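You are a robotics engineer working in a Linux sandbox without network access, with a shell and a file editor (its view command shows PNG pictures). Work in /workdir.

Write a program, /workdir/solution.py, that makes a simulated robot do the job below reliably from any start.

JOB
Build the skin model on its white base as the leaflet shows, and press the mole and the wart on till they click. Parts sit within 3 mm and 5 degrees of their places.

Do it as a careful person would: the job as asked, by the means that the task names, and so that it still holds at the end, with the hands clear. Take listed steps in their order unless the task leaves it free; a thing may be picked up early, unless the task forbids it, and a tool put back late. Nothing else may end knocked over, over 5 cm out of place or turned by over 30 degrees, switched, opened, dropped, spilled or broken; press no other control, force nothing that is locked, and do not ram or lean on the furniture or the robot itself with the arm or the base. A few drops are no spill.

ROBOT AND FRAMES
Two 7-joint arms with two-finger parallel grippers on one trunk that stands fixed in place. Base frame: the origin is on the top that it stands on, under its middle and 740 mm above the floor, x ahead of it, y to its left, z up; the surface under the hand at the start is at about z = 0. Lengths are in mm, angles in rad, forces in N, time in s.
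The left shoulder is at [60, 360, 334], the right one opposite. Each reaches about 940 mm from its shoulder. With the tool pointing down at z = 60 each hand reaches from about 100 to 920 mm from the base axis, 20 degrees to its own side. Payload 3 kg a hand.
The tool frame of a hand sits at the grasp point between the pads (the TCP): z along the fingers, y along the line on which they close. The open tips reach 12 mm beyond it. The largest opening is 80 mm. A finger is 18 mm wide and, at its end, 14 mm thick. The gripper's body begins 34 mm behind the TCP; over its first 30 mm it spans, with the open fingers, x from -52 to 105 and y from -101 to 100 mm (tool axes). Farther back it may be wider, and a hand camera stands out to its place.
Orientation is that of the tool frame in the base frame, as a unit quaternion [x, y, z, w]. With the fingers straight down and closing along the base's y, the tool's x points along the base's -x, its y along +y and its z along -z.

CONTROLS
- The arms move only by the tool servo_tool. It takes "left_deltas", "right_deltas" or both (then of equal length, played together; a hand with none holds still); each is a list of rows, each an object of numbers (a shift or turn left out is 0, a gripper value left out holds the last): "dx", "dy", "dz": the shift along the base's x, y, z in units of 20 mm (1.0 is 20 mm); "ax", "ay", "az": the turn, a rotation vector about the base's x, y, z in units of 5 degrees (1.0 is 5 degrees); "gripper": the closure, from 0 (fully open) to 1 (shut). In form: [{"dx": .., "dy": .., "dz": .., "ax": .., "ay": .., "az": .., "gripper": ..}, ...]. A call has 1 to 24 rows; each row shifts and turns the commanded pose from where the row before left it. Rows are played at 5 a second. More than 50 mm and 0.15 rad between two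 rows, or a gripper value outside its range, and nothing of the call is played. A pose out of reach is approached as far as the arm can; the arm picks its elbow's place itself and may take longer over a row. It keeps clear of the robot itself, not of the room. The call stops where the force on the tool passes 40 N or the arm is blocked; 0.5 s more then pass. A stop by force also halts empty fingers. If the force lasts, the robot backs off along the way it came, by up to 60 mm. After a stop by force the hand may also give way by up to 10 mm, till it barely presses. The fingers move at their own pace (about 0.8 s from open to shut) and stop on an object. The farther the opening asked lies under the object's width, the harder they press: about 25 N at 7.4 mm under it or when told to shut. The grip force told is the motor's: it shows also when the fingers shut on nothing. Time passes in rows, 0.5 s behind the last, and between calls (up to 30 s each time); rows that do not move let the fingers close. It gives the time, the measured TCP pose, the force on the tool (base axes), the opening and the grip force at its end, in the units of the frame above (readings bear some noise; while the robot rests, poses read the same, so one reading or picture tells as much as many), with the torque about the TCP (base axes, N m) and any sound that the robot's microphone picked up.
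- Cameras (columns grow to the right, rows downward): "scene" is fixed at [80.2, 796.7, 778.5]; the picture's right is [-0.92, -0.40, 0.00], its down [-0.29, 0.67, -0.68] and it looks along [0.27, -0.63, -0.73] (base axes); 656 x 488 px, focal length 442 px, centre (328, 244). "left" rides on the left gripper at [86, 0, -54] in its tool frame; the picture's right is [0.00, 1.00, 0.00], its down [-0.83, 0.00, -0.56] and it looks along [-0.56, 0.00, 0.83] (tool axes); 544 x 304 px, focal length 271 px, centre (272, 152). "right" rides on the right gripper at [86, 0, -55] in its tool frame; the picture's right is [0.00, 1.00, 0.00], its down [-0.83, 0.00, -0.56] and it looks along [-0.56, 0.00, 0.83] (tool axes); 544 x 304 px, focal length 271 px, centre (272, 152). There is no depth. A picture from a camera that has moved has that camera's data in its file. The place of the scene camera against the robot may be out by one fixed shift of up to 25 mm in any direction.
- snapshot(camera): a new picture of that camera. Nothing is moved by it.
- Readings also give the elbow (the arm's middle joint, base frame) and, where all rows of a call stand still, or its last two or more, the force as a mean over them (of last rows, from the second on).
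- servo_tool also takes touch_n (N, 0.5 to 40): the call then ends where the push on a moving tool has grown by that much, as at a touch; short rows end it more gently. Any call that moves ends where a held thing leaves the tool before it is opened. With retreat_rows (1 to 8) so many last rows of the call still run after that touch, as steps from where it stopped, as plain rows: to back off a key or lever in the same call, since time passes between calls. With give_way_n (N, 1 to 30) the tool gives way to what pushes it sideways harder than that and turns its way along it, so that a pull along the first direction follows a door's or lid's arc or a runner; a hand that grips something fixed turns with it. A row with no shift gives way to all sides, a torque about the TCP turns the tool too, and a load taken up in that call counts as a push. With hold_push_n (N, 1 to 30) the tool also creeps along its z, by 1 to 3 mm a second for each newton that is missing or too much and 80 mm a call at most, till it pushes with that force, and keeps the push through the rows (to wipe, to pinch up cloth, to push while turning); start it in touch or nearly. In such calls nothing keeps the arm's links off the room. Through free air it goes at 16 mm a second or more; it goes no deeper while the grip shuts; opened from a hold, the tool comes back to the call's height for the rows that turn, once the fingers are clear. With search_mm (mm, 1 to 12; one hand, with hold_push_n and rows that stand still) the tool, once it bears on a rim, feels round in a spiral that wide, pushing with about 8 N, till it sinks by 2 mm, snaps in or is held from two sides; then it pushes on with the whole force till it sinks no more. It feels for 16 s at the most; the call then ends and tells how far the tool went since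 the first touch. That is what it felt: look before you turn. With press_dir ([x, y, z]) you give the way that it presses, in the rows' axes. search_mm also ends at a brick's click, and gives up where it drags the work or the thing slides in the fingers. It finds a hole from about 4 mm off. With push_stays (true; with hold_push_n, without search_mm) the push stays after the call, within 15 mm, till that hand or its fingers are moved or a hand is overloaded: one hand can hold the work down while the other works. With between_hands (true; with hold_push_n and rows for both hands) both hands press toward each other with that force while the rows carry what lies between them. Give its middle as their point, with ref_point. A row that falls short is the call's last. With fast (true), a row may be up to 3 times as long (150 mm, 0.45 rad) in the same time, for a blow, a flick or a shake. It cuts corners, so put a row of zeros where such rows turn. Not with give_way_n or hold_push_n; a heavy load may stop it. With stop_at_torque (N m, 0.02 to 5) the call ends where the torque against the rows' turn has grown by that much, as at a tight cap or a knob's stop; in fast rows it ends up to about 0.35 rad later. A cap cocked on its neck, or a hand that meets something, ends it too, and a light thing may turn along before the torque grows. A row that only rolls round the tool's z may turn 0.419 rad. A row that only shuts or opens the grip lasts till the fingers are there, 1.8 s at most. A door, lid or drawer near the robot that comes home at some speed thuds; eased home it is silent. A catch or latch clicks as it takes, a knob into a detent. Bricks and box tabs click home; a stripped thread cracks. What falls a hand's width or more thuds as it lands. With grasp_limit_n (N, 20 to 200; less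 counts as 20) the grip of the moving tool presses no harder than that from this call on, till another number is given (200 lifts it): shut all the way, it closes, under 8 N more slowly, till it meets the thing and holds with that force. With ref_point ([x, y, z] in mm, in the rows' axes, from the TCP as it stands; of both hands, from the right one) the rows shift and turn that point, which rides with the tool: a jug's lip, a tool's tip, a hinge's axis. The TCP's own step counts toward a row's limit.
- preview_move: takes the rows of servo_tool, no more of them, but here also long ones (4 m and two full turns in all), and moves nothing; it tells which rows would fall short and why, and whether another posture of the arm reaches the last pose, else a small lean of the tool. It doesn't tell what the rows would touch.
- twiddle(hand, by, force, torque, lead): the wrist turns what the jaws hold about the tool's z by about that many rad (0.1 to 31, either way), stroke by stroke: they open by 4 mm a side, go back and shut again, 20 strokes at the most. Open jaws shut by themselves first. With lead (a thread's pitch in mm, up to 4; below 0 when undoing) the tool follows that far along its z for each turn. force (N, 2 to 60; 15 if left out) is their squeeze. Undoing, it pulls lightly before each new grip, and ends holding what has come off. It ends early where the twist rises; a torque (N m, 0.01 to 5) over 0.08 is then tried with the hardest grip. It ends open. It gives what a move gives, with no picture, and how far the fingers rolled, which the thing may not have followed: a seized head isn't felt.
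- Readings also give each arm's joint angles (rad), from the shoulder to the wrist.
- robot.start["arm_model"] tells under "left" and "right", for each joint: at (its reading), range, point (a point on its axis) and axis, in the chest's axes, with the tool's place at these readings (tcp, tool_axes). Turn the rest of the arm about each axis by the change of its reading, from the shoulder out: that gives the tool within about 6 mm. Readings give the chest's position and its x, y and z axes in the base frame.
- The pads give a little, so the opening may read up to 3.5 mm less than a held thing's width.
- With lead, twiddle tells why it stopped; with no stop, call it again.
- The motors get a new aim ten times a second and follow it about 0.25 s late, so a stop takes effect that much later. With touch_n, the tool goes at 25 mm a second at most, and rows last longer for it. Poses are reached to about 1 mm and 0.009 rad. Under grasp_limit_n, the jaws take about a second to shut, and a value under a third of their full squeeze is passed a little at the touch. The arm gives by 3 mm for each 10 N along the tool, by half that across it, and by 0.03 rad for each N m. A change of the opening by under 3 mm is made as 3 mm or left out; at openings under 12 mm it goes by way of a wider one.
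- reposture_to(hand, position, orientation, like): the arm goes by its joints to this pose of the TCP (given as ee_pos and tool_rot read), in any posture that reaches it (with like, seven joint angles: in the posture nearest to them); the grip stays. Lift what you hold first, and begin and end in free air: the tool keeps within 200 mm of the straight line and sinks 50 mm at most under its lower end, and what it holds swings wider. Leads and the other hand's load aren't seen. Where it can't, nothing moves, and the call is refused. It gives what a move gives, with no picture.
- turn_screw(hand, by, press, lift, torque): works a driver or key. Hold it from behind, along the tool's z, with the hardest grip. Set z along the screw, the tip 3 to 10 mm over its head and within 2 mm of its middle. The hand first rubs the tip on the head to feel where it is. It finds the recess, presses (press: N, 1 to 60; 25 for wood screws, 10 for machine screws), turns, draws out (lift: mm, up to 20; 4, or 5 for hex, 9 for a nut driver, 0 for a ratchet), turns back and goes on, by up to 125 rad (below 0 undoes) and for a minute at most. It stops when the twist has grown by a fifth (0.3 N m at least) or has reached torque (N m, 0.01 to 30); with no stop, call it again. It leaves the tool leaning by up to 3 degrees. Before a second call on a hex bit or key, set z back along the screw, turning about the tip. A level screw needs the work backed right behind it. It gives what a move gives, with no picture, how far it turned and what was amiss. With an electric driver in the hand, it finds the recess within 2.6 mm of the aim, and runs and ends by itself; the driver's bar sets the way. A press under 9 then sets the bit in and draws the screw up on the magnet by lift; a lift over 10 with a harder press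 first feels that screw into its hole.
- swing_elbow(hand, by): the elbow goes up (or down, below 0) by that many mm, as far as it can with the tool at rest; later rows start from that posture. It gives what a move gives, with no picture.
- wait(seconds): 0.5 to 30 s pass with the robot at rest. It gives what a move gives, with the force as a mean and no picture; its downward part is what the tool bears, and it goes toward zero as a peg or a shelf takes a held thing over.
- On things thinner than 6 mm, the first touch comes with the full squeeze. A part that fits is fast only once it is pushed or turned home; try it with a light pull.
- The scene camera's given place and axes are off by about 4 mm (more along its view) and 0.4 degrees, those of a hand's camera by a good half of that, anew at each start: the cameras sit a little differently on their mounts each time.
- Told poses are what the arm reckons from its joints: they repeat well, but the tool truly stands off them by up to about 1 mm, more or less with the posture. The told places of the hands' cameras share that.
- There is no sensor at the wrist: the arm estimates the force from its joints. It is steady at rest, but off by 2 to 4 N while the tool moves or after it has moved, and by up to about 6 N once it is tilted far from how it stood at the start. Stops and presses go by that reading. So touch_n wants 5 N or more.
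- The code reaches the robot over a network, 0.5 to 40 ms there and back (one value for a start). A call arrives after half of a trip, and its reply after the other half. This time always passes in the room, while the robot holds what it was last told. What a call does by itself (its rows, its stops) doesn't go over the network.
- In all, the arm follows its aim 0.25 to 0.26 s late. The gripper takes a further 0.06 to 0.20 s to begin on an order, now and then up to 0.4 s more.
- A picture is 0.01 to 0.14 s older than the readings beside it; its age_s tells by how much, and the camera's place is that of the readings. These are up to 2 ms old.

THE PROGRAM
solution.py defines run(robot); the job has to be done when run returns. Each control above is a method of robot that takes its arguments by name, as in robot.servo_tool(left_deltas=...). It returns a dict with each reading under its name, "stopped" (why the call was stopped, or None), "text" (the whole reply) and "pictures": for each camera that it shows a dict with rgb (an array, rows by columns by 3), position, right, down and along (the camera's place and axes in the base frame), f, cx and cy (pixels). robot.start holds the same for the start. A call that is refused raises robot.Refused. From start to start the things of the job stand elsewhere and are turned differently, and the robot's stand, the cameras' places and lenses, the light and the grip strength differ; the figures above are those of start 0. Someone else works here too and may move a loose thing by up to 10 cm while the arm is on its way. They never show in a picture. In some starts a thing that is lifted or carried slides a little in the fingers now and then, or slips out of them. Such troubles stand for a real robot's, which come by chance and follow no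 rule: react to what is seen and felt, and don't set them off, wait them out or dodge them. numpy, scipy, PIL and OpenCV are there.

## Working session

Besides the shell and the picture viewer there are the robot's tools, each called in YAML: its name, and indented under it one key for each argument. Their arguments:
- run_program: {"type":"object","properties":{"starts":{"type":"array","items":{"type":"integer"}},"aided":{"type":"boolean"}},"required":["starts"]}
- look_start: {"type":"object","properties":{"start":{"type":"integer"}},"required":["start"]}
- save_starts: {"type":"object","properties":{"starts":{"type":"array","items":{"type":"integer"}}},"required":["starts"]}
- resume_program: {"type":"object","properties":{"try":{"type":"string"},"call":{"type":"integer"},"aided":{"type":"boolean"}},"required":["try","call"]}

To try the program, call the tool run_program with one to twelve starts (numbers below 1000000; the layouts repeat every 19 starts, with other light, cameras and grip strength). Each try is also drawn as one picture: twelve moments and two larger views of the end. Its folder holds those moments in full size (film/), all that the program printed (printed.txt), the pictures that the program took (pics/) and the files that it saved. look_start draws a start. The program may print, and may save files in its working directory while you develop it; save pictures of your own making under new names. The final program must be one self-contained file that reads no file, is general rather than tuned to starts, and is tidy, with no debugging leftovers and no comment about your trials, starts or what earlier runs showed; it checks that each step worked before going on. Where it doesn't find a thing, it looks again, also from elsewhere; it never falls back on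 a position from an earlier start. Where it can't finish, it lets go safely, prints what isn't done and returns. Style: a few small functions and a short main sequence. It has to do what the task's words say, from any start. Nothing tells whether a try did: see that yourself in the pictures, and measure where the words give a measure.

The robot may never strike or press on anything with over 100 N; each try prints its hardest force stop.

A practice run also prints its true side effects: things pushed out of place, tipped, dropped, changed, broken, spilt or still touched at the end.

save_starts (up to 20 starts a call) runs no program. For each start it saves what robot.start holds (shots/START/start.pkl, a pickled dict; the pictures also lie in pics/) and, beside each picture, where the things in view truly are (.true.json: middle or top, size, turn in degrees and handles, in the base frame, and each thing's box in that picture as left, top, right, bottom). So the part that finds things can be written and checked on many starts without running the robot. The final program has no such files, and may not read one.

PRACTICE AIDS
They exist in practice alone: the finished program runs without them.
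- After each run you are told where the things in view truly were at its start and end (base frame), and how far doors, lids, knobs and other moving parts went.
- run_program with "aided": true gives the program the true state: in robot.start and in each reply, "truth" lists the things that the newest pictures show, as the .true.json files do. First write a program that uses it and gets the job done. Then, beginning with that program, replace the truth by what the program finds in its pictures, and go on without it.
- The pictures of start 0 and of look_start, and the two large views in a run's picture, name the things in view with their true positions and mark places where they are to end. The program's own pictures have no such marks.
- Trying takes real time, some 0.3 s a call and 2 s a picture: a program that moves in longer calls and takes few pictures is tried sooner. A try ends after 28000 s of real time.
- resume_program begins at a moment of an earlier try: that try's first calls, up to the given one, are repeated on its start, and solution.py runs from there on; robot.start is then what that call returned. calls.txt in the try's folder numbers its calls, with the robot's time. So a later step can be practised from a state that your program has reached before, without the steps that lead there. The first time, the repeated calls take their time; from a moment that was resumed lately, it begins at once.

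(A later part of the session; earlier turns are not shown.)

```bash
cd /workdir && cat src/d_move.py src/e_see.py
```

```text
class Arm(Chain):
    """One arm: plans ways that keep clear of all that is known, and moves along them."""

    SWINGS = (0, 0.7, -0.7, 1.3, -1.3)

    def __init__(self, cell, side):
        super().__init__(cell.robot.start, side)
        self.cell, self.side = cell, side
        self.load = self.hold = None  # the thing in the fingers, and its pose in the tool frame
        self.first_hold = self.first_seen = None  # that pose when it was taken: as reckoned, and as the camera showed it
        self.way_back = None  # to where the load was taken from
        self.base = None  # the pose of the model's base, as this arm measures it
        self.lens = inv(self.pose) @ camera_pose(cell.now['pictures'][side])
        self.mount = UPRIGHT  # how the camera sits off its told pose
        self.outward = np.sign(self.points[0, 1])
        aside = aimed(self.points[0] * [1, 1, 0] + [220, 270 * self.outward, 400], 50 * self.outward)[None]
        self.parked = self.inverse(aside, self.seeds(aside, 0))[0][0]

    def reading(self, name):
        return np.array(self.cell.now[f'{self.side}_{name}'])

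    @property
    def joints(self):
        return self.reading('joint angles')

    @property
    def pose(self):
        return frame(self.reading('ee_pos'), Rotation.from_quat(self.reading('tool_rot')).as_rotvec(degrees=True))

    @property
    def other(self):
        return next(arm for arm in self.cell.arms if arm is not self)

    def outline(self):
        hand = hand_balls(self.reading('finger_gap'))
        if self.load:
            hand = np.vstack([hand, np.pad(apply(self.hold, self.load.hull), ((0, 0), (0, 1)))])
        return hand

    def room(self, q, hand, other_q, elsewhere={}, floor=0):
        """The clearance of each posture, with the other arm at other_q."""
        shoulder, links, wrist = self.body(q, hand)
        fixed = np.concatenate(self.other.body(other_q[None], hand_balls(80)[::6] + [0, 0, 0, 25]), 1)[0]
        moving = np.concatenate([links, wrist], 1)
        return np.min([gaps_between(wrist, self.stand), gaps_between(wrist, shoulder), gaps_between(moving, np.vstack([self.other.stand, fixed])),
                       self.cell.room(moving, elsewhere), (wrist[..., 2] - wrist[..., 3]).min(1) - max(floor, self.cell.floor)], 0)

    def reach(self, lane, hands, elsewhere={}, need=1.5):
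        """For each way through the poses of lane, the best posture at its last pose and its cost; inf where none is clear."""
        count = len(lane[0])
        which, hands = np.arange(count), np.broadcast_to(hands, (count, *hands.shape[-2:]))
        for poses in lane:
            which = which[self.cell.room(placed(poses[which], hands[which]), elsewhere) > need]
        swings = np.r_[self.SWINGS, np.full(self.cell.effort, np.nan)]
        q, which = np.tile(swings, len(which)), np.repeat(which, len(swings))
        q, cost = self.seeds(lane[0][which], q), np.zeros(len(which))
        q = np.where(np.isnan(q[:, :1]), self.cell.random.uniform(self.low, self.high, q.shape), q)
        for poses in lane:
            q, good = self.inverse(poses[which], q, 20 + self.cell.effort if poses is lane[0] else 6)
            q, which, cost = q[good], which[good], cost[good]
            room = self.room(q, hands[which], self.other.parked, elsewhere)
            strain = np.maximum(0, 0.25 - np.minimum(q - self.low, self.high - q)).sum(1)
            cost = np.maximum(cost, 6 / np.clip(room, 1.5, 30) + 5 * strain + 0.5 * np.abs(q[:, 2]) + 0.3 * np.abs(q[:, 4]))
            q, which, cost = q[room > need], which[room > need], cost[room > need]
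        cost = cost + 0.1 * np.abs(q - self.joints).sum(1)
        best, costs, order = np.zeros((count, 7)), np.full(count, np.inf), np.argsort(-cost)
        best[which[order]], costs[which[order]] = q[order], cost[order]
        return best, costs

    def route(self, goal, tries=4):
        """Postures from here to the goal, with a clear straight line in joint space from each to the next."""
        hand, ends = self.outline(), np.array([self.joints, goal])
        slack = self.room(ends, hand, self.other.joints, floor=30) - 2

        def clear(q):
            return self.room(q, hand, self.other.joints, floor=30) > np.minimum(20, (slack + 80 * norm(q[:, None] - ends, axis=2)).min(1))
        line = np.linspace(*ends, 5)
        lifted = [self.inverse(raised(self.forward(line)[0], by), line, 8)[0] for by in (50, 120, 220)]
        scatter = np.clip(self.cell.random.normal(np.repeat(lifted[1], 10, 0), 0.45), self.low, self.high)
        nodes = np.vstack([*lifted, scatter])
        nodes = np.vstack([ends, nodes[clear(nodes)]])
        lengths, checked = norm((nodes[:, None] - nodes) * [3, 3, 2, 2, 1, 1, 0.5], axis=2) + 0.3, set()
        for _ in range(300):
            before, path = dijkstra(lengths, indices=1, return_predecessors=True)[1], [0]
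            while path[-1] not in (1, -9999):
                path.append(before[path[-1]])
            if path[-1] != 1:
                break
            for a, b in zip(path, path[1:]):
                steps = 2 + int(norm((nodes[a] - nodes[b]) * [3, 3, 2, 2, 1, 1, 0.5]) / 0.07)
                if (a, b) not in checked and not clear(np.linspace(nodes[a], nodes[b], steps)).all():
                    lengths[a, b] = lengths[b, a] = 0
                    break
                checked.add((a, b))
            else:
                return nodes[path]
        if not tries:
            raise Trouble(f'no clear way for the {self.side} arm')
        return self.route(goal, tries - 1)

    def travel(self, goal):
        if goal is not self.parked:
            self.other.park()
        way = self.route(goal)
        for start, end in zip(way, way[1:]):
            stops = np.linspace(start, end, 2 + int(np.abs(end - start)[:6].max() / 0.7))
            for here, there in zip(stops, stops[1:]):
                self.swing(here, there)

    def swing(self, start, end):
        """Goes by the joints, or along the same tool poses where the robot refuses that."""
        poses = self.forward(np.linspace(start, end, 24))[0]
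        try:
            self.check(self.cell.call('reposture_to', hand=self.side, position=poses[-1, :3, 3].tolist(), like=end.tolist(),
                                      orientation=Rotation.from_matrix(poses[-1, :3, :3]).as_quat().tolist()))
        except self.cell.robot.Refused:
            for pose in poses[[5, 11, 17, 23]]:
                self.go(pose, 25)

    def check(self, reply):
        if reply['stopped']:
            raise Trouble(f"the {self.side} arm stopped: {reply['stopped']}")

    def servo(self, rows, **options):
        return self.cell.call('servo_tool', **{f'{self.side}_deltas': rows}, **options)

    def shift(self, by, turn=(0, 0, 0), pace=12, **options):
        """Moves in a straight line, by pace mm a row. Returns the last reply."""
        count = 1 + int(max(norm(by) / pace, norm(turn) / 4))
        row = dict(zip(('dx', 'dy', 'dz', 'ax', 'ay', 'az'), (np.r_[np.divide(by, 20), np.divide(turn, 5)] / count).tolist()))
        for done in range(0, count, 24):
            reply = self.servo([row] * min(24, count - done), **options)
            if reply['stopped']:
                break
        return reply

    def go(self, target, pace=12):
        self.check(self.shift(*change(self.pose, target), pace))
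        if norm(change(self.pose, target)[0]) > 6:
            raise Trouble(f'the {self.side} arm falls short')

    def settle(self, target):
        """Goes to the target as closely as the joints allow."""
        self.go(target)
        for _ in range(2):
            shift, turn = change(self.pose, target)
            if norm(shift[:2]) > 0.5 or norm(turn) > 0.4:
                self.check(self.shift(shift, turn))

    def sink(self, height, pace, touch=13):
        """Feels its way straight down to a height; tells whether nothing was in the way."""
        for _ in range(6):
            before = self.pose[2, 3]
            if before < height + 0.8 or not self.shift((height - before) * Z, pace=pace, touch_n=touch)['stopped']:
                return True
            if self.pose[2, 3] > before - 0.5:
                break
        return False

    def rise(self, height):
        if height > self.pose[2, 3] + 1:
            self.check(self.shift((height - self.pose[2, 3]) * Z, pace=4))

    def leave(self, height):
        """Goes straight up to a height and then back along the fingers."""
        self.rise(height)
        self.check(self.shift(-55 * self.pose[:3, 2]))

    def fingers(self, gap):
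        self.servo([{'gripper': float(np.clip(1 - gap / 80, 0, 1))}, {}])

    def look(self):
        return View(self, self.cell.call('snapshot', camera=self.side)['pictures'][self.side])

    def park(self):
        if np.abs(self.parked - self.joints).max() > 0.15:
            self.travel(self.parked)


class Cell:
    """The robot, its latest readings and all that is known of the table."""

    def __init__(self, robot):
        self.robot, self.now = robot, dict(robot.start)
        self.arms = [Arm(self, 'left'), Arm(self, 'right')]
        self.parts = the_parts()
        for part in self.parts:
            part.grips = [grip for grip in part.grips if gaps_to(part, inv(grip.pose), hand_balls(grip.width + 8)[None]) > 1.5]
        self.things = {thing.name: thing for thing in self.parts + the_fixtures()}
        self.floor = 0  # the hands stay above this height while the table is not known
        self.effort = 0  # how many random postures are tried beside the usual ones
        self.clicked = False
        self.random = np.random.default_rng(0)

    def room(self, spheres, elsewhere={}):
        """How far each batch of balls is from the table and all on it. elsewhere gives other poses for things, or None."""
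        gaps = [(spheres[..., 2] - spheres[..., 3]).min(1), gaps_between(spheres, MAST)]
        for thing in self.things.values():
            pose = elsewhere.get(thing, thing.pose)
            gaps += [] if pose is None else [gaps_to(thing, pose, spheres)]
        return np.min(gaps, 0)

    def boxes(self, but=None):
        return [(thing.pose @ at, half) for thing in self.things.values() if thing.pose is not None and thing is not but for at, half in thing.solids]

    def call(self, control, **arguments):
        reply = getattr(self.robot, control)(**arguments)
        self.now.update(reply)
        heard = str(reply.get('heard'))
        self.clicked = 'pop' not in heard and (self.clicked or 'snap' in heard or 'click' in heard)
        return reply


def lane(poses, rise, drops=0):
    """The tool poses on the way out from grips: straight up, then back along the fingers."""
    low, top = poses + np.multiply.outer(drops, frame(Z) - UPRIGHT), raised(poses, rise)
    return [low, (low + top) / 2, top, top @ frame(-55 * Z)]







# ---------------------------------------------------------------- seeing

# log(red / green), log(blue / green) and log brightness, each less the table's
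COLOURS = [('table', 0, 0, -0.1), ('white', 0.17, -0.15, 0.1), ('beige', 0.23, -0.28, 0.1), ('black', 0.13, -0.1, -1.1),
           ('brown', 0.32, -0.16, -0.9), ('brown', 0.52, -0.36, -1.2), ('yellow', 0.36, -0.95, -0.1), ('yellow', 0.3, -0.62, 0.05),
           ('orange', 0.52, -0.52, -0.2), ('pink', 0.56, -0.06, 0), ('pink', 0.68, -0.1, -0.7), ('purple', 0.42, 0.26, -0.35),
           ('teal', -0.5, -0.09, -0.4), ('red', 1.15, -0.16, -0.6), ('blue', -0.07, 0.4, -0.5)]
# how far a pose may be off: along x, y and z, and about them
ON_TABLE, LOOSE, SLIDING = (40, 40, 0, 0, 0, 30), (10, 10, 0.5, 0.5, 0.5, 10), (0.1, 0.3, 0.5, 0, 0.3, 0)


def name_colours(image):
    """The name of each pixel's colour. The coolest of the widespread colours is the table's."""
    red, green, blue = np.log(cv2.GaussianBlur(image, (0, 0), 0.7) + 3).transpose(2, 0, 1)
    tints = np.dstack([red - green, blue - green, (red + green + blue) / 3])
    table = np.median(tints[np.abs(red - blue - np.percentile(red - blue, 12)) < 0.02], 0)
    for _ in range(2):
        table = np.median(tints[norm((tints - table)[..., :2], axis=2) < 0.08], 0)
    known = np.float32([colour[1:] for colour in COLOURS]) * (1, 1, 0.2)
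    return np.array([colour[0] for colour in COLOURS])[((known ** 2).sum(1) - 2 * ((tints - table) * (1, 1, 0.2)) @ known.T).argmin(2)]


def hidden(eye, points, boxes):
    """Which points lie behind one of the boxes, seen from the eye."""
    poses, halves = inv([at for at, _ in boxes]), np.array([half - 0.6 for _, half in boxes])[:, None]
    start = apply(poses, eye[None])
    ends = (np.array([-halves, halves]) - start) / (apply(poses, points) - start + 1e-9)
    return (np.maximum(ends.min(0).max(2), 0) < np.minimum(ends.max(0).min(2), 1)).any(0)


class View:
    """A picture from a hand's camera."""

    def __init__(self, arm, picture):
        self.arm, self.told = arm, camera_pose(picture)
        self.focal, self.centre = picture['f'], np.array([picture['cx'], picture['cy']]) - 0.5
        self.image = cv2.GaussianBlur(np.float32(picture['rgb']), (0, 0), 0.7)
        self.colours, self.masks = name_colours(self.image), {}
        half, tools = arm.reading('finger_gap') / 2, (arm.pose, arm.pose @ frame(turn=180 * Z))
        self.fingers = [solid((-12, half + inner, top), (12, half + outer, tip), tool)
                        for inner, outer, top, tip in ((-0.6, 17, -14, 14), (5, 34, -50, -2)) for tool in tools]

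    @property
    def pose(self):
        return self.told @ self.arm.mount

    def mask(self, colours):
        if colours not in self.masks:
            self.masks[colours] = cv2.GaussianBlur(np.float32(np.isin(self.colours, colours.split())), (0, 0), 0.7)
        return self.masks[colours]

    def pixels(self, points):
        local = apply(inv(self.pose), points)
        return self.centre + self.focal * local[..., :2] / np.maximum(local[..., 2:], 1)

    def at_height(self, pixel, height):
        ray = self.pose[:3, :3] @ np.r_[pixel - self.centre, self.focal]
        return self.pose[:3, 3] + ray * (height - self.pose[2, 3]) / min(ray[2], -1)

    def shows(self, points, thing=None):
        """Which points are in the picture, with no finger and no other thing before them."""
        shown = (np.abs(self.pixels(points) - self.centre) < self.centre - 3).all(1)
        shown[shown] = ~hidden(self.pose[:3, 3], points[shown], self.fingers + self.arm.cell.boxes(but=thing))
        return shown

    def outline(self, thing, pose, edges, rim_only=False):
        """The edge samples that should show: their points, and steps of one pixel that lead outward across them."""
        points, along, *faces = moved(pose, edges).swapaxes(0, 1)
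        sight = unit(self.pose[:3, 3] - points)
        least, most = np.sort((faces * sight).sum(2), 0)
        smooth, across = ~along.any(1), np.cross(along, sight)
        sharp = (norm(across, axis=1) > 0.3) & ((least * most < 0) | (least > 0.15) & (not rim_only))
        across = np.where(smooth[:, None], faces[0], unit(across) * np.copysign(1, (across * sum(faces)).sum(1, keepdims=True)))
        keep = sharp | smooth & (np.abs(least) < 0.1) & (np.abs(edges[:, 2]).max(1) < 1)
        keep[keep] = self.shows(points[keep], thing)
        points, across = points[keep], across[keep]
        return points, across / norm(self.pixels(points + across) - self.pixels(points), axis=1, keepdims=True)

    def profiles(self, image, points, steps, offsets):
        """The image's values along the steps, at these offsets from the points."""
        pixels = np.float32(self.pixels(points[:, None] + steps[:, None] * np.array(offsets)[:, None]))
        values = cv2.remap(image, pixels, None, cv2.INTER_LINEAR, borderMode=cv2.BORDER_REPLICATE) if len(points) else pixels[..., 0]
        return np.atleast_3d(values)

    def measure(self, points, steps, reach, colours=None):
        """By how many steps each edge lies off, and how clear it is. With colours, the edge is where those end."""
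        offsets = np.arange(-reach - 1, reach + 1.1, 0.5)
        values = self.profiles(self.mask(colours) if colours else self.image, points, steps, offsets)
        drop, offsets = values[:, :-4] - values[:, 4:], offsets[2:-2]
        strength = np.maximum(drop[..., 0], 0) * 2 if colours else norm(drop, axis=2) / 25
        best = (strength * np.exp(-(offsets / reach) ** 2)).argmax(1)
        peak = strength ** 4 * (np.abs(offsets - offsets[best, None]) < 1.6) + 1e-12
        return peak @ offsets / peak.sum(1), np.minimum(strength[np.arange(len(best)), best], 1)


def camera_pose(picture):
    turn = Rotation.from_matrix(np.transpose([picture['right'], picture['down'], picture['along']]))
    return frame(picture['position'], turn.as_rotvec(degrees=True))


def rates(axes, points, steps):
    """By how many steps the points move as the axes shift by a mm or turn by a degree."""
    arms, steps = apply(inv(axes), points), steps @ axes[:3, :3] / (steps ** 2).sum(1, keepdims=True)
    return np.c_[steps, np.radians(np.cross(arms, steps))]


def fit(views, thing, pose, reaches, by_colour=False, freedom=ON_TABLE, axes=None, mount=(0,) * 6):
    """Moves a pose, along and about the axes, till the thing's edges lie on the pictures'. With mount, the camera's seat moves too."""
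    axes, scale, total = frame(pose[:3, 3]) if axes is None else axes, np.r_[freedom, mount], np.zeros(12)
    edges = thing.shape if by_colour or thing.marks is None else np.vstack([thing.shape, thing.marks])
    for reach in reaches:
        rows = []
        for view in views:
            points, steps = view.outline(thing, pose, edges, by_colour)
            offsets, clear = view.measure(points, steps, reach, by_colour and thing.colours)
            rows.append(np.c_[rates(axes, points, steps), -rates(view.pose, points, steps), offsets, clear ** 2 * 100 / (len(points) + 50)])
        rows, step = np.vstack(rows), np.zeros(12)
        slopes, offsets = rows[:, :12] * scale, rows[:, 12]
        for tolerance in np.array([1, 0.5, 0.25, 0.15]) * reach:
            weighted = slopes.T * rows[:, 13] / (1 + ((offsets - slopes @ step) / tolerance) ** 2)
            step = np.linalg.solve(weighted @ slopes + np.eye(12), weighted @ offsets - total)
        total += step
        shift, turn, camera_shift, camera_turn = (step * scale).reshape(4, 3)
        pose = axes @ frame(shift, turn) @ inv(axes) @ pose
        views[0].arm.mount = views[0].arm.mount @ frame(camera_shift, camera_turn)
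    return pose


def likeness(views, thing, pose):
    """The share of the thing's outline at which its colour ends, less where little has that colour within; and how much of it the views show."""
    rims, fill, seen = [], [], 0
    for view in views:
        points, steps = view.outline(thing, pose, thing.shape, True)
        own, table = (view.profiles(view.mask(colours), points, steps, (-2.5, -1, 1.5, 3))[..., 0] for colours in (thing.colours, 'table'))
        rims.append((own[:, :2].max(1) - own[:, 2:].min(1) > 0.4) | (table[:, 2:].max(1) - table[:, :2].min(1) > 0.6))
        points, along, normals, _ = moved(pose, thing.shape).swapaxes(0, 1)
        points = points[~along.any(1) & ((unit(view.pose[:3, 3] - points) * normals).sum(1) > 0.4)]
        shown = view.shows(points, thing)
        fill.append(view.profiles(view.mask(thing.colours), points[shown], 0 * points[shown], [0]).ravel())
        seen += shown.sum() / max(1, len(shown))
    rims, fill = np.concatenate(rims), np.concatenate(fill)
    return (rims.mean() * min(1, fill.mean() / 0.6), seen) if len(rims) and len(fill) else (0, 0)


def marked(view, thing, pose):
    """How much speaks for the thing's marks or its relief being where this pose puts them."""
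    if thing.relief is not None:
        points = apply(pose, thing.relief)
        points = points[view.shows(points, thing) & ~hidden(view.pose[:3, 3], points, [(pose @ thing.solids[0][0], thing.solids[0][1])])]
        return (0.5 - view.profiles(view.mask(thing.colours + ' table'), points, 0 * points, [0])).sum()
    return 0 if thing.marks is None else (view.measure(*view.outline(thing, pose, thing.marks), 1.5)[1] - 0.6).sum()


def right_way_round(views, thing, pose):
    turned = pose @ frame(turn=180 * Z)
    return turned if sum(marked(view, thing, turned) - marked(view, thing, pose) for view in views) > 1 else pose


def refine(views, thing, pose, freedom, axes=None):
    return fit(views, thing, fit(views, thing, pose, (12, 6, 3), True, freedom, axes), (3, 2, 1.5), False, freedom, axes)


def shown_at(views, thing, pose):
    """Whether the views have this pose in sight, and each one that has shows the thing there."""
    shares = [share for share, seen in (likeness([view], thing, pose) for view in views) if seen > 0.2]
    return min(shares, default=0) > 0.4
```

```bash
cd /workdir && cat src/f_plan.py src/g_find.py
```

```text
# ---------------------------------------------------------------- choosing arms and grips

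Option = namedtuple('Option', 'cost grip posture')  # the posture is that from which the hand goes in
Way = namedtuple('Way', 'cost arm grip start target end final')  # start and end are the postures over the two ends
TO_TAKE, TO_LEAVE = 18, 8  # by how much the fingers open beyond the part's width


def headroom(part):
    """How far the part has to go straight up to come free."""
    return max(part.lift, part.travel + (part.goal - part.pose)[2, 3] if on_model(part, part.pose) else 0)


def options(arm, part, pose, rise, spread, drops=0):
    """The grips that the arm can reach on the part at this pose, the cheapest first."""
    tools = np.array([pose @ grip.pose for grip in part.grips])
    hands = np.array([hand_balls(grip.width + spread) for grip in part.grips])
    postures, costs = arm.reach(lane(tools, rise, drops), hands, {part: pose})
    costs += [grip.cost / 2 for grip in part.grips]
    return [Option(costs[i], part.grips[i], postures[i]) for i in np.argsort(costs) if costs[i] < np.inf]


def ways_home(arm, part):
    """For each kind of grip, the cheapest one at the part's place."""
    homes = options(arm, part, arm.base @ part.place, part.travel, TO_LEAVE, [grip.drop for grip in part.grips])
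    return {home.grip.kind: home for home in homes[::-1]}


def free_spots(cell, part):
    """Poses in which the part could stand on the table, clear of everything."""
    spots = np.array([frame((x, y, -part.hull[:, 2].min()), yaw * Z)
                      for x, y, yaw in grid(range(250, 551, 50), range(-450, 451, 50), range(0, 360, 45))])
    outline = np.c_[part.hull[::3, :2], np.full((len(part.hull[::3]), 2), (45, 40))]
    spots = spots[cell.room(placed(spots, outline), {part: None}) > 1]
    return spots[np.argsort(norm(spots[:, :2, 3] - (part.pose[:2, 3] + (400, 0)) / 2, axis=1) + cell.random.uniform(0, 300, len(spots)))[:100]]


def free_holes(cell, part):
    """Poses in which a hair could stand: turned any way, in its follicle or on the rest."""
    seats = [cell.things['base'].pose @ part.place] + [cell.things['rest'].pose @ seat for seat in part.seats]
    free = [seat for seat in seats if cell.room(placed(seat[None], balls(1, [0], [0], [50])), {part: None}) > 0]
    return np.array([seat @ frame(turn=yaw * Z) for seat in free for yaw in range(0, 360, 15)])


def stage_costs(arm, part, spots, choices, spread):
    """For each spot, the best of these options: its cost, its index and its posture."""
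    tools = (spots[:, None] @ np.array([choice.grip.pose for choice in choices])).reshape(-1, 4, 4)
    hands = np.tile([hand_balls(choice.grip.width + spread) for choice in choices], (len(spots), 1, 1))
    postures, costs = arm.reach(lane(tools, part.lift), hands, {part: None})
    costs = costs.reshape(len(spots), -1) + [choice.cost for choice in choices]
    best = costs.argmin(1)
    return costs.min(1), best, postures.reshape(len(spots), -1, 7)[np.arange(len(spots)), best]


def relays(cell, part, ups, homes):
    """Ways to set the part down where one of the arms can take it on to its place."""
    spots = free_spots(cell, part) if part.stances else free_holes(cell, part)
    count, onward = 500 // max(1, len(spots)), np.full(len(spots), np.inf)
    for arm in (arm for arm in cell.arms if homes[arm] and len(spots)):
        onward = np.minimum(onward, stage_costs(arm, part, spots, sorted(homes[arm].values(), key=lambda home: home.cost)[:count], TO_TAKE)[0])
    for arm in (arm for arm in cell.arms if ups[arm] and len(spots)):
        costs, best, postures = stage_costs(arm, part, raised(spots, 1), ups[arm][:count], TO_LEAVE)
        i = np.argmin(costs + onward)
        _, grip, start = ups[arm][best[i]]
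        yield Way(costs[i] + onward[i], arm, grip, start, spots[i], postures[i], False)


def ways(cell, part):
    ups = {arm: options(arm, part, part.pose, headroom(part), TO_TAKE) for arm in cell.arms}
    homes = {arm: ways_home(arm, part) for arm in cell.arms}
    direct = [Way(up.cost + home.cost, arm, up.grip, up.posture, arm.base @ part.place @ home.grip.pose @ inv(up.grip.pose), home.posture, True)
              for arm in cell.arms for up in ups[arm] if (home := homes[arm].get(up.grip.kind))]
    return direct if any(way.cost < 9 for way in direct) else direct + list(relays(cell, part, ups, homes))


def choose(cell, part):
    """The best way to bring the part to its place, or at least nearer to it."""
    for cell.effort in 0, 25:
        good = [way for way in ways(cell, part) if way.cost < np.inf]
        cell.effort = 0
        if good:
            return min(good, key=lambda way: way.cost)
    raise Trouble(f'no way to bring the {part.name} to its place')


# ---------------------------------------------------------------- finding things

def viewpoints(arm, point, distance, thing=None):
    """Postures from which the camera has the point in sight, with their costs and headings."""
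    headings, tilts, extra = grid(np.arange(0, 360, 30) + arm.cell.random.uniform(0, 30), (-15, 0, 20), (0, 70)).T
    tools = np.array([aimed(point, heading, tilt) @ frame(-arm.lens[:3, 3] - (distance + more) * arm.lens[:3, 2])
                      for heading, tilt, more in zip(headings, tilts, extra)])
    postures, costs = arm.reach([tools], arm.outline(), need=12)
    return postures, costs + extra / 35 + np.abs(tilts - 10) / 30 + 6 * hidden(point, (tools @ arm.lens)[:, :3, 3], arm.cell.boxes(but=thing)), headings


def look_round(arms, point, distance, count, thing=None):
    """Views of the point from several sides, by the arm that gets there best."""
    options = {arm: viewpoints(arm, point, distance, thing) for arm in arms}
    arm = min(arms, key=lambda arm: np.minimum(np.sort(options[arm][1])[:6], 20).sum())
    (postures, costs, headings), views = options[arm], []
    while len(views) < count and costs.min() < np.inf:
        best = costs.argmin()
        arm.travel(postures[best])
        views.append(arm.look())
        nearness = np.cos(np.radians(headings - headings[best]))
        costs += np.where(nearness > 0, 4, 1) * nearness ** 2
        costs[best] = np.inf
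    return views


def middle(thing, pose):
    return apply(pose, thing.shape[:, 0]).mean(0)


def on_patches(view, thing):
    """Poses that put the thing on a patch of its colour and of about its size."""
    mask = cv2.morphologyEx(np.uint8(view.mask(thing.colours) > 0.5), cv2.MORPH_OPEN, np.ones((3, 3)))
    count, labels, stats, centres = cv2.connectedComponentsWithStats(mask)
    around = (cv2.dilate(np.uint16(labels), np.ones((15, 15))) * (1 - mask)).ravel()
    on_table = (np.bincount(around, view.mask('table').ravel() - 0.25, count) > 0) | (thing.name == 'tub')
    for stance, (area, centre) in product(thing.stances, zip(stats[1:, 4][on_table[1:]], centres[1:][on_table[1:]])):
        inner = middle(thing, stance)
        point = view.at_height(centre, inner[2])
        full = cv2.contourArea(cv2.convexHull(np.float32(view.pixels(apply(stance, thing.shape[::5, 0]) - inner + point))))
        if max(25, 0.25 * full) < area < 2 * full and -50 < point[0] < 800 and abs(point[1]) < 900 and view.shows(point[None], thing)[0]:
            yield from (frame(point, yaw * Z) @ frame(-inner) @ stance for yaw in thing.yaws)


def on_model(part, pose):
    return part.goal is not None and norm((part.goal - pose)[:2, 3]) < 15


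def spun(thing, pose):
    return [frame(pose[:3, 3], yaw * Z) @ frame(-pose[:3, 3]) @ pose for yaw in thing.yaws]


def guesses(cell, views, thing):
    """Poses to start from: in its seats, stuck above its goal, or free on the table."""
    if thing.name == 'leaflet':
        return [frame((x, y, 0), -90 * Z) for x, y in grid((560, 630, 700), range(-400, 401, 100))]
    rest = cell.things['rest'].pose
    seats = [] if rest is None else [pose for seat in thing.seats for pose in spun(thing, rest @ seat)]
    stuck = [] if thing.goal is None else [raised(thing.goal, height) for height in (0, 7, 14, 21)]
    core = np.pad(0.3 * thing.hull.mean(0) + 0.7 * thing.hull, ((0, 0), (0, 1)))
    free = [pose for view in views for pose in on_patches(view, thing) if cell.room(placed(pose[None], core), {thing: None}) > 0]
    return seats + stuck + free


def best_pose(cell, views, thing, starts, enough):
    """Of the poses that the starts lead to, that in which the views show the thing best; None if none is good enough."""
    scores, tried = {enough: None}, []
    others = [middle(other, other.pose) for other in cell.parts if other is not thing and other.pose is not None]
    for start in starts:
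        if any(norm(start[:3, 3] - old[:3, 3]) < 6 and np.abs(start - old)[:3, :3].max() < 0.2 for old in tried):
            continue
        tried.append(start)
        near = [view for view in views if view.shows(apply(start, thing.shape[::7, 0]), thing).mean() > 0.15]
        if near:
            pose = fit(near, thing, start, (50, 25, 12, 6, 3) if thing.name == 'leaflet' else (10, 5, 3), True)
            if all(norm(middle(thing, pose) - other) > 15 for other in others):
                share, seen = likeness(near, thing, pose)
                scores[share * seen / (seen + 0.3)] = pose
    find.score=max(scores); find.all={k:p for k,p in scores.items() if p is not None}  #DBG
    pose = scores[max(scores)]
    return pose if pose is None or on_model(thing, pose) else right_way_round(views, thing, pose)


def find(cell, views, thing, enough=0.5):
    return best_pose(cell, views, thing, guesses(cell, views, thing), enough)


def calibrate(views, base):
    """Finds how the camera sits on the hand, and where that hand has the base."""
    pose = fit(views, base, base.pose, (12, 8, 5), True, mount=(3, 3, 3, 0.5, 0.5, 0.5))
    return fit(views, base, pose, (4, 3, 2, 2), freedom=(40, 40, 0.5, 0.1, 0.1, 30), mount=(3, 3, 3, 0.5, 0.5, 0.5))
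```

```bash
cd /workdir && cat src/h_track.py src/i_job.py dev/z_dbg.py dev/truth.py
```

```text
# ---------------------------------------------------------------- keeping track of the table

LOOKOUTS = ((160, 580, 0), (500, 560, 0), (700, 480, 90), (470, 130, 0), (200, 130, 0))


def overview(cell):
    return [view for arm in cell.arms for x, y, z in LOOKOUTS for view in look_round([arm], np.array([x, y * arm.outward, z]), 470, 1)]


def find_all(cell, views, things, rounds=3):
    """Finds the things, with a new round of views while one is missing."""
    for attempt in range(rounds):
        if attempt and any(thing.pose is None for thing in things):
            views += overview(cell)
        for thing in things:
            thing.pose = find(cell, views, thing) if thing.pose is None else thing.pose


def gauge(arm, base):
    """Has the arm measure the base and its own camera. Returns the views."""
    views = []
    for _ in range(3):
        views += look_round([arm], base.pose[:3, 3] + 30 * Z, 260, 5, base)
        arm.mount = UPRIGHT
        arm.base = calibrate(views, base) if views else base.pose
        if likeness(views, base, arm.base)[0] > 0.6:
            return views
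    raise Trouble(f'the {arm.side} camera does not show the base')


def survey(cell):
    leaflet, tub, base, rest = (cell.things[name] for name in ('leaflet', 'tub', 'base', 'rest'))
    for arm in cell.arms:
        x, y, z = arm.pose[:3, 3]
        arm.go(aimed((min(x, 440), y, max(z, 310)), 0), 30)
    cell.floor = 280
    views = overview(cell)
    find_all(cell, views, [leaflet, base])
    if base.pose is None or leaflet.pose is None:
        raise Trouble('the base or the leaflet is not to be seen')
    cell.floor = 150
    for arm in cell.arms[::-1]:
        views += gauge(arm, base)
        base.pose = arm.base
    find_all(cell, views, [tub, rest], 2)
    if rest.pose is not None:
        views += look_round(cell.arms, rest.pose[:3, 3] + 30 * Z, 280, 2, rest)
        rest.pose = refine(views, rest, rest.pose, ON_TABLE)
    find_all(cell, views, cell.parts)
    cell.floor = 0


def notice(cell, views):
    """Follows the loose things that someone has moved."""
    for thing in [cell.things['rest']] + cell.parts:
        if thing.goal is None and thing.pose is not None and not shown_at(views, thing, thing.pose):
            pose = find(cell, views, thing, 0.7)
            if pose is not None and norm(pose[:3, 3] - thing.pose[:3, 3]) < 140:
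                thing.pose = pose


def inspect(cell, part):
    """Measures the part's pose in close views; tells whether it is there."""
    part.near = middle(part, part.pose)
    views = look_round(cell.arms, part.near, 150 + 0.6 * np.ptp(part.hull, axis=0).max(), 2, part)
    notice(cell, views)
    pose = best_pose(cell, views, part, spun(part, part.pose), 0.35)
    if pose is None:
        return False
    part.pose = refine(views, part, pose, ON_TABLE if apply(pose, part.hull)[:, 2].min() < 3 else LOOSE)
    return len(views) > 1 and shown_at(views, part, part.pose)


def locate(cell, part):
    """Makes sure where the part is. Where it isn't as thought, looks for it near by and then everywhere."""
    for attempt in range(5):
        if attempt or part.pose is None:
            views = overview(cell) if attempt > 2 or part.near is None else look_round(cell.arms, part.near, 330, 3, part)
            notice(cell, views)
            pose = find(cell, views, part)
            part.pose = part.pose if pose is None else pose
        if part.pose is not None and inspect(cell, part):
            return
    raise Lost(f'the {part.name} is not to be found')


def confirm(arm, part):
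    """The part's pose by a picture from where the hand is."""
    views = [arm.look()]
    pose = refine(views, part, part.pose, (1, 1, 0, 0, 0, 1))
    if not shown_at(views, part, pose) or np.abs(apply(pose - part.pose, part.hull)).max() > 6:
        raise Trouble(f'the {part.name} has moved')
    return pose


def seen_hold(arm):
    """The pose in the tool frame in which the camera shows the held part."""
    closing = np.degrees(np.arctan2(-arm.pose[0, 1], arm.pose[1, 1]))
    return inv(arm.pose) @ refine([arm.look()], arm.load, arm.pose @ arm.first_hold, SLIDING, frame(arm.pose[:3, 3], closing * Z))


def check_hold(arm):
    """Makes sure that the part is in the fingers, and allows for how it has slid since it was taken."""
    if arm.reading('finger_gap') < 2.5:
        raise Trouble(f'the {arm.load.name} is not in the fingers')
    arm.hold = seen_hold(arm) @ inv(arm.first_seen) @ arm.first_hold


# ---------------------------------------------------------------- handling the parts

NUDGES = ((0, 0), (0, 0), (1.5, 0), (-1.5, 0), (0, 1.5), (0, -1.5), (2, 2), (-2, -2), (2, -2), (-2, 2))


def grasp(arm, part, grip):
    before = inv(arm.pose) @ part.pose
    arm.fingers(0)
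    if not 2.5 < arm.reading('finger_gap') < grip.width + 3:
        arm.fingers(grip.width + TO_TAKE)
        raise Trouble(f'the fingers missed the {part.name}')
    arm.hold = arm.first_hold = frame((before - inv(grip.pose))[:3, 3] * (1, 0, 1)) @ inv(grip.pose)
    arm.load, part.pose = part, None
    arm.first_seen = seen_hold(arm)


def pick(way, part):
    arm, rise = way.arm, headroom(part)
    arm.fingers(way.grip.width + TO_TAKE)
    arm.travel(way.start)
    part.pose = confirm(arm, part)
    height = (part.pose @ way.grip.pose)[2, 3]
    try:
        arm.go(raised(part.pose @ way.grip.pose, rise))
        part.pose = confirm(arm, part)
        arm.settle(raised(part.pose @ way.grip.pose, rise))
        if not (arm.sink(height + 8, 3) and arm.sink(height, 1.5)):
            raise Trouble(f'something is in the way to the {part.name}')
        confirm(arm, part)
        arm.way_back = way._replace(target=part.pose, end=way.start, final=False)
        grasp(arm, part, way.grip)
    finally:
        arm.leave(height + rise)


def lower(arm, seat, top, beyond):
    """Feels its way down from top to a little beyond the seat; tells whether it got there."""
    for height, pace in (max(top - 12, seat + 4), 1), (seat + 4, 2.5), (seat - beyond, 0.5):
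        if not arm.sink(height, pace):
            break
    return arm.pose[2, 3] < seat + 3.5


def press(arm):
    """Presses down till it clicks, as hard as a push fit may take, and eases off again."""
    for _ in range(14):
        if not arm.cell.clicked and arm.reading('force')[2] < 31:
            arm.check(arm.shift(-Z, pace=0.5))
    arm.check(arm.shift(0.3 * max(0, arm.reading('force')[2]) * Z, pace=2))


def press_with_tips(arm, cap):
    apex = apply(cap.pose, cap.shape[:, 0])[:, 2].max() * Z + cap.pose[:3, 3] * (1, 1, 0)
    tool, tip = arm.pose, np.array([-9 * np.clip(10 * arm.pose[2, 0], -1, 1), 0, 12])
    tool[:3, 3] = apex - tool[:3, :3] @ tip
    arm.rise(tool[2, 3] + 8)
    arm.fingers(0)
    arm.settle(raised(tool, 8))
    arm.sink(tool[2, 3] - 3, 0.5, 8)
    press(arm)
    arm.rise(tool[2, 3] + 8)


def insert(way, part):
    """Brings the held part down to its target, a little to one side where it catches."""
    arm = way.arm
    rise, drop = (part.travel, way.grip.drop) if way.final else (part.lift, 0)
    for x, y in NUDGES:
        arm.go(frame((x, y, rise)) @ way.target @ inv(arm.hold))
        check_hold(arm)
        tool = frame((x, y, 0)) @ way.target @ inv(arm.hold)
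        arm.settle(raised(tool, rise))
        if lower(arm, tool[2, 3] + drop, tool[2, 3] + rise, -2 if way.final and part.unclicked else 1.5 * (not drop)):
            return tool[2, 3] + rise
        arm.rise(tool[2, 3] + rise)
    arm.leave(0)
    raise Trouble(f'the {part.name} does not go in')


def put(way, part):
    arm, cell = way.arm, way.arm.cell
    part.goal = way.target if way.final else None
    arm.travel(way.end)
    cell.clicked = False
    top = insert(way, part)
    if way.final and part.unclicked:
        press(arm)
    arm.fingers(way.grip.width + TO_LEAVE)
    arm.load, part.pose = None, way.target
    if way.final and part.unclicked and not cell.clicked:
        arm.rise(top)
        press_with_tips(arm, part)
    arm.leave(top)
    part.unclicked &= not cell.clicked


def let_go(arm):
    """Frees the hand: takes what it still holds back to where it came from, or else sets it down gently."""
    part = arm.load
    if part and arm.reading('finger_gap') > 2.5:
        try:
            return put(arm.way_back, part)
        except Trouble:
            height = arm.pose[2, 3]
            if arm.reading('finger_gap') > 2.5:
                arm.sink(0, 1.5)
                arm.fingers(arm.way_back.grip.width + TO_LEAVE)
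                arm.leave(height)
    if part:
        arm.load, part.near = None, arm.pose[:3, 3] * (1, 1, 0)
        arm.rise(150)


def in_place(part, allowance):
    """Whether the part was seen at its goal, within that share of the tolerance."""
    if part.goal is None or part.unclicked:
        return False
    shift, turn = change(part.goal, part.pose)
    return norm(shift) < 3 and norm(turn) < 5 and abs(turn[2]) < 5 * allowance


def install(cell, part):
    """Looks where the part is and moves it on, till it is seen in its place."""
    for attempt in range(9):
        try:
            locate(cell, part)
            if in_place(part, 0.4 + 0.15 * attempt):
                return
            way = choose(cell, part)
            pick(way, part)
            put(way, part)
        except Trouble as trouble:
            for arm in cell.arms:
                let_go(arm)
            if isinstance(trouble, Lost):
                raise
            print(f'Once more, as {trouble}.')
    raise Trouble(f'the {part.name} could not be put in its place')


def run(robot):
    cell = Cell(robot)
    to_do = list(cell.parts)
    try:
        survey(cell)
        while to_do:
            install(cell, to_do[0])
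            to_do.pop(0)
        for hair in cell.things['left hair'], cell.things['right hair']:
            install(cell, hair)
        for arm in cell.arms:
            arm.park()
    except Trouble as trouble:
        print(f"Stopped, as {trouble}. Not done: {', '.join(part.name for part in to_do) or 'the last check'}.")

import pickle,sys,time,traceback
np.set_printoptions(suppress=True,precision=1,linewidth=200)
LOG=[]; TR=[[]]; CELL=[None]; DBG=[]
def say(*a): DBG.append('%4.0f #%d c%d '%(CELL[0].now['t'],len(LOG)-1,NC[0])+' '.join(str(x) for x in a))
NC=[0]
_call=Cell.call
def call(s,control,**k):
    CELL[0]=s
    try: r=_call(s,control,**k)
    except s.robot.Refused as e: say('refused',control,str(e)[:80]); raise
    finally: NC[0]+=1
    if r.get('truth'): TR[0]=r['truth']
    if r.get('heard'): say('heard',r['heard'])
    if r.get('stopped'): say('stop',sys._getframe(3).f_code.co_name,r['stopped'][:110],[ (a.pose[:3,3],a.reading('force')) for a in s.arms if a.side+'_deltas' in k or k.get('hand')==a.side])
    return r
Cell.call=call
def look(arm):
    r=arm.cell.call('snapshot',camera=arm.side); f=sys._getframe(1); names=[]
    while f and f.f_code.co_name not in('run','_run'): names.append(f.f_code.co_name); part=f.f_locals.get('part'); f=f.f_back
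    LOG.append(dict(tag=' '.join(n for n in names if n not in('wrap','<listcomp>','look_round')),part=CUR[0],hand=arm.side,pic=r['pictures'][arm.side],pose=arm.pose,truth=r.get('truth'),gap=float(arm.reading('finger_gap')),hold=arm.hold if arm.load else None,q=arm.joints,
        things={n:t.pose for n,t in arm.cell.things.items()},goals={n:t.goal for n,t in arm.cell.things.items()},mounts=[a.mount for a in arm.cell.arms],bases=[a.base for a in arm.cell.arms]))
    return View(arm,r['pictures'][arm.side])
Arm.look=look; CUR=['']
def terr(th,pose,truth=None):
    c=[t for t in truth or TR[0] if t['name'] in TN and th.name in TN[t['name']]]
    if not c or pose is None: return '-'
    t=min(c,key=lambda t:norm(true_pose(t)[:3,3]-pose[:3,3])); T=true_pose(t)
    off=inv(T)@np.r_[t['centre'],1]; d=(pose@off)[:3]-t['centre']; y=change(T,pose)[1][2]
    if th.name in('artery','vein'): y=(np.degrees(np.arctan2(pose[1,1],pose[0,1])-np.arctan2(T[1,1],T[0,1]))+90)%180-90
    if th.name in('mole','wart','tub'): y=0
    return 'err %s tilt %s/%.0f'%(np.r_[d,y],t['tilt'],np.degrees(np.arccos(min(1,pose[2,2]))))
def hook(name,after):
    f=globals()[name]
    def wrap(*a,**k):
        try: r=f(*a,**k)
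        except Trouble as e: say('TROUBLE in',name,e); raise
        after(r,*a); return r
    globals()[name]=wrap
def _survey(r,cell):
    seen=list({(t['name'],tuple(t['centre'])):t for l in LOG for t in l['truth'] or []}.values())
    for n,t in cell.things.items():
        if n!='wall': say('survey',n,None if t.pose is None else t.pose[:3,3],terr(t,t.pose,seen))
    for a in cell.arms: say('gauge',a.side,terr(cell.things['base'],a.base,seen),'mount',*change(UPRIGHT,a.mount))
hook('survey',_survey)
hook('inspect',lambda r,cell,p:say('inspect',p.name,r,'%.2f'%find.score,p.pose[:3,3],terr(p,p.pose),*(('off goal',*change(p.goal,p.pose)) if p.goal is not None else ())))
hook('confirm',lambda r,arm,p:say('  confirm',terr(p,r)))
hook('check_hold',lambda r,arm:say('  hold',terr(arm.load,arm.pose@arm.hold),'gap',arm.reading('finger_gap'),'slid',*change(arm.first_hold,arm.hold)))
hook('choose',lambda w,cell,p:say('choose',p.name,w.arm.side,'%.1f'%w.cost,w.grip.pose[:3,3],w.grip.pose[:3,2],'' if w.final else 'RELAY %s'%w.target[:3,3]))
hook('lower',lambda r,arm,seat,*a:say('  lower',r,'%.1f'%(arm.pose[2,3]-seat),arm.reading('force')))
hook('press',lambda r,arm:say('  press',arm.cell.clicked,arm.reading('force'),'grip',arm.reading('gripper_force')))
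for n in ('pick','put','locate'): hook(n,lambda *a:0)
_install=install
def install(cell,part): CUR[0]=part.name; _install(cell,part); say('DONE',part.name)
_run=run
def run(robot):
    t0=time.process_time()
    try: _run(robot)
    except Exception: print(traceback.format_exc()[-600:])
    finally:
        say('end cpu %.0f'%(time.process_time()-t0)); open('dbg.txt','w').write('\n'.join(DBG)+'\n'); pickle.dump(LOG,open('log.pkl','wb'))
TN={'fat layer':['fat'],'dermis layer':['dermis'],'outer skin layer':['skin'],'hair follicle':['left follicle','right follicle'],'sweat gland':['gland'],'model artery':['artery'],'model vein':['vein'],'model hair':['left hair','right hair'],'model mole':['mole'],'model wart':['wart'],'skin model base':['base'],'model parts rest':['rest'],'leaflet':['leaflet'],'model wipes tub':['tub']}
def true_pose(t):
    n=TN[t['name']][0]; c=np.array(t['centre'],float); off=np.array([0,0,-t['size'][2]/2])
    if 'foll' in n or n=='gland': off[1]=1.5
    if 'hair' in n: off[0]=-6.5
    if n in('artery','vein'): off[2]=0
    T=frame(c,t['yaw']*Z)@frame(off)
    if abs(T[2,3])<0.8: T[2,3]=0
    return T
def set_truth(cell,truth):
    used={}
    for t in truth:
        if t['name'] not in TN: continue
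        k=used.get(t['name'],0); used[t['name']]=k+1
        if k<len(TN[t['name']]): cell.things[TN[t['name']][k]].pose=true_pose(t)
```

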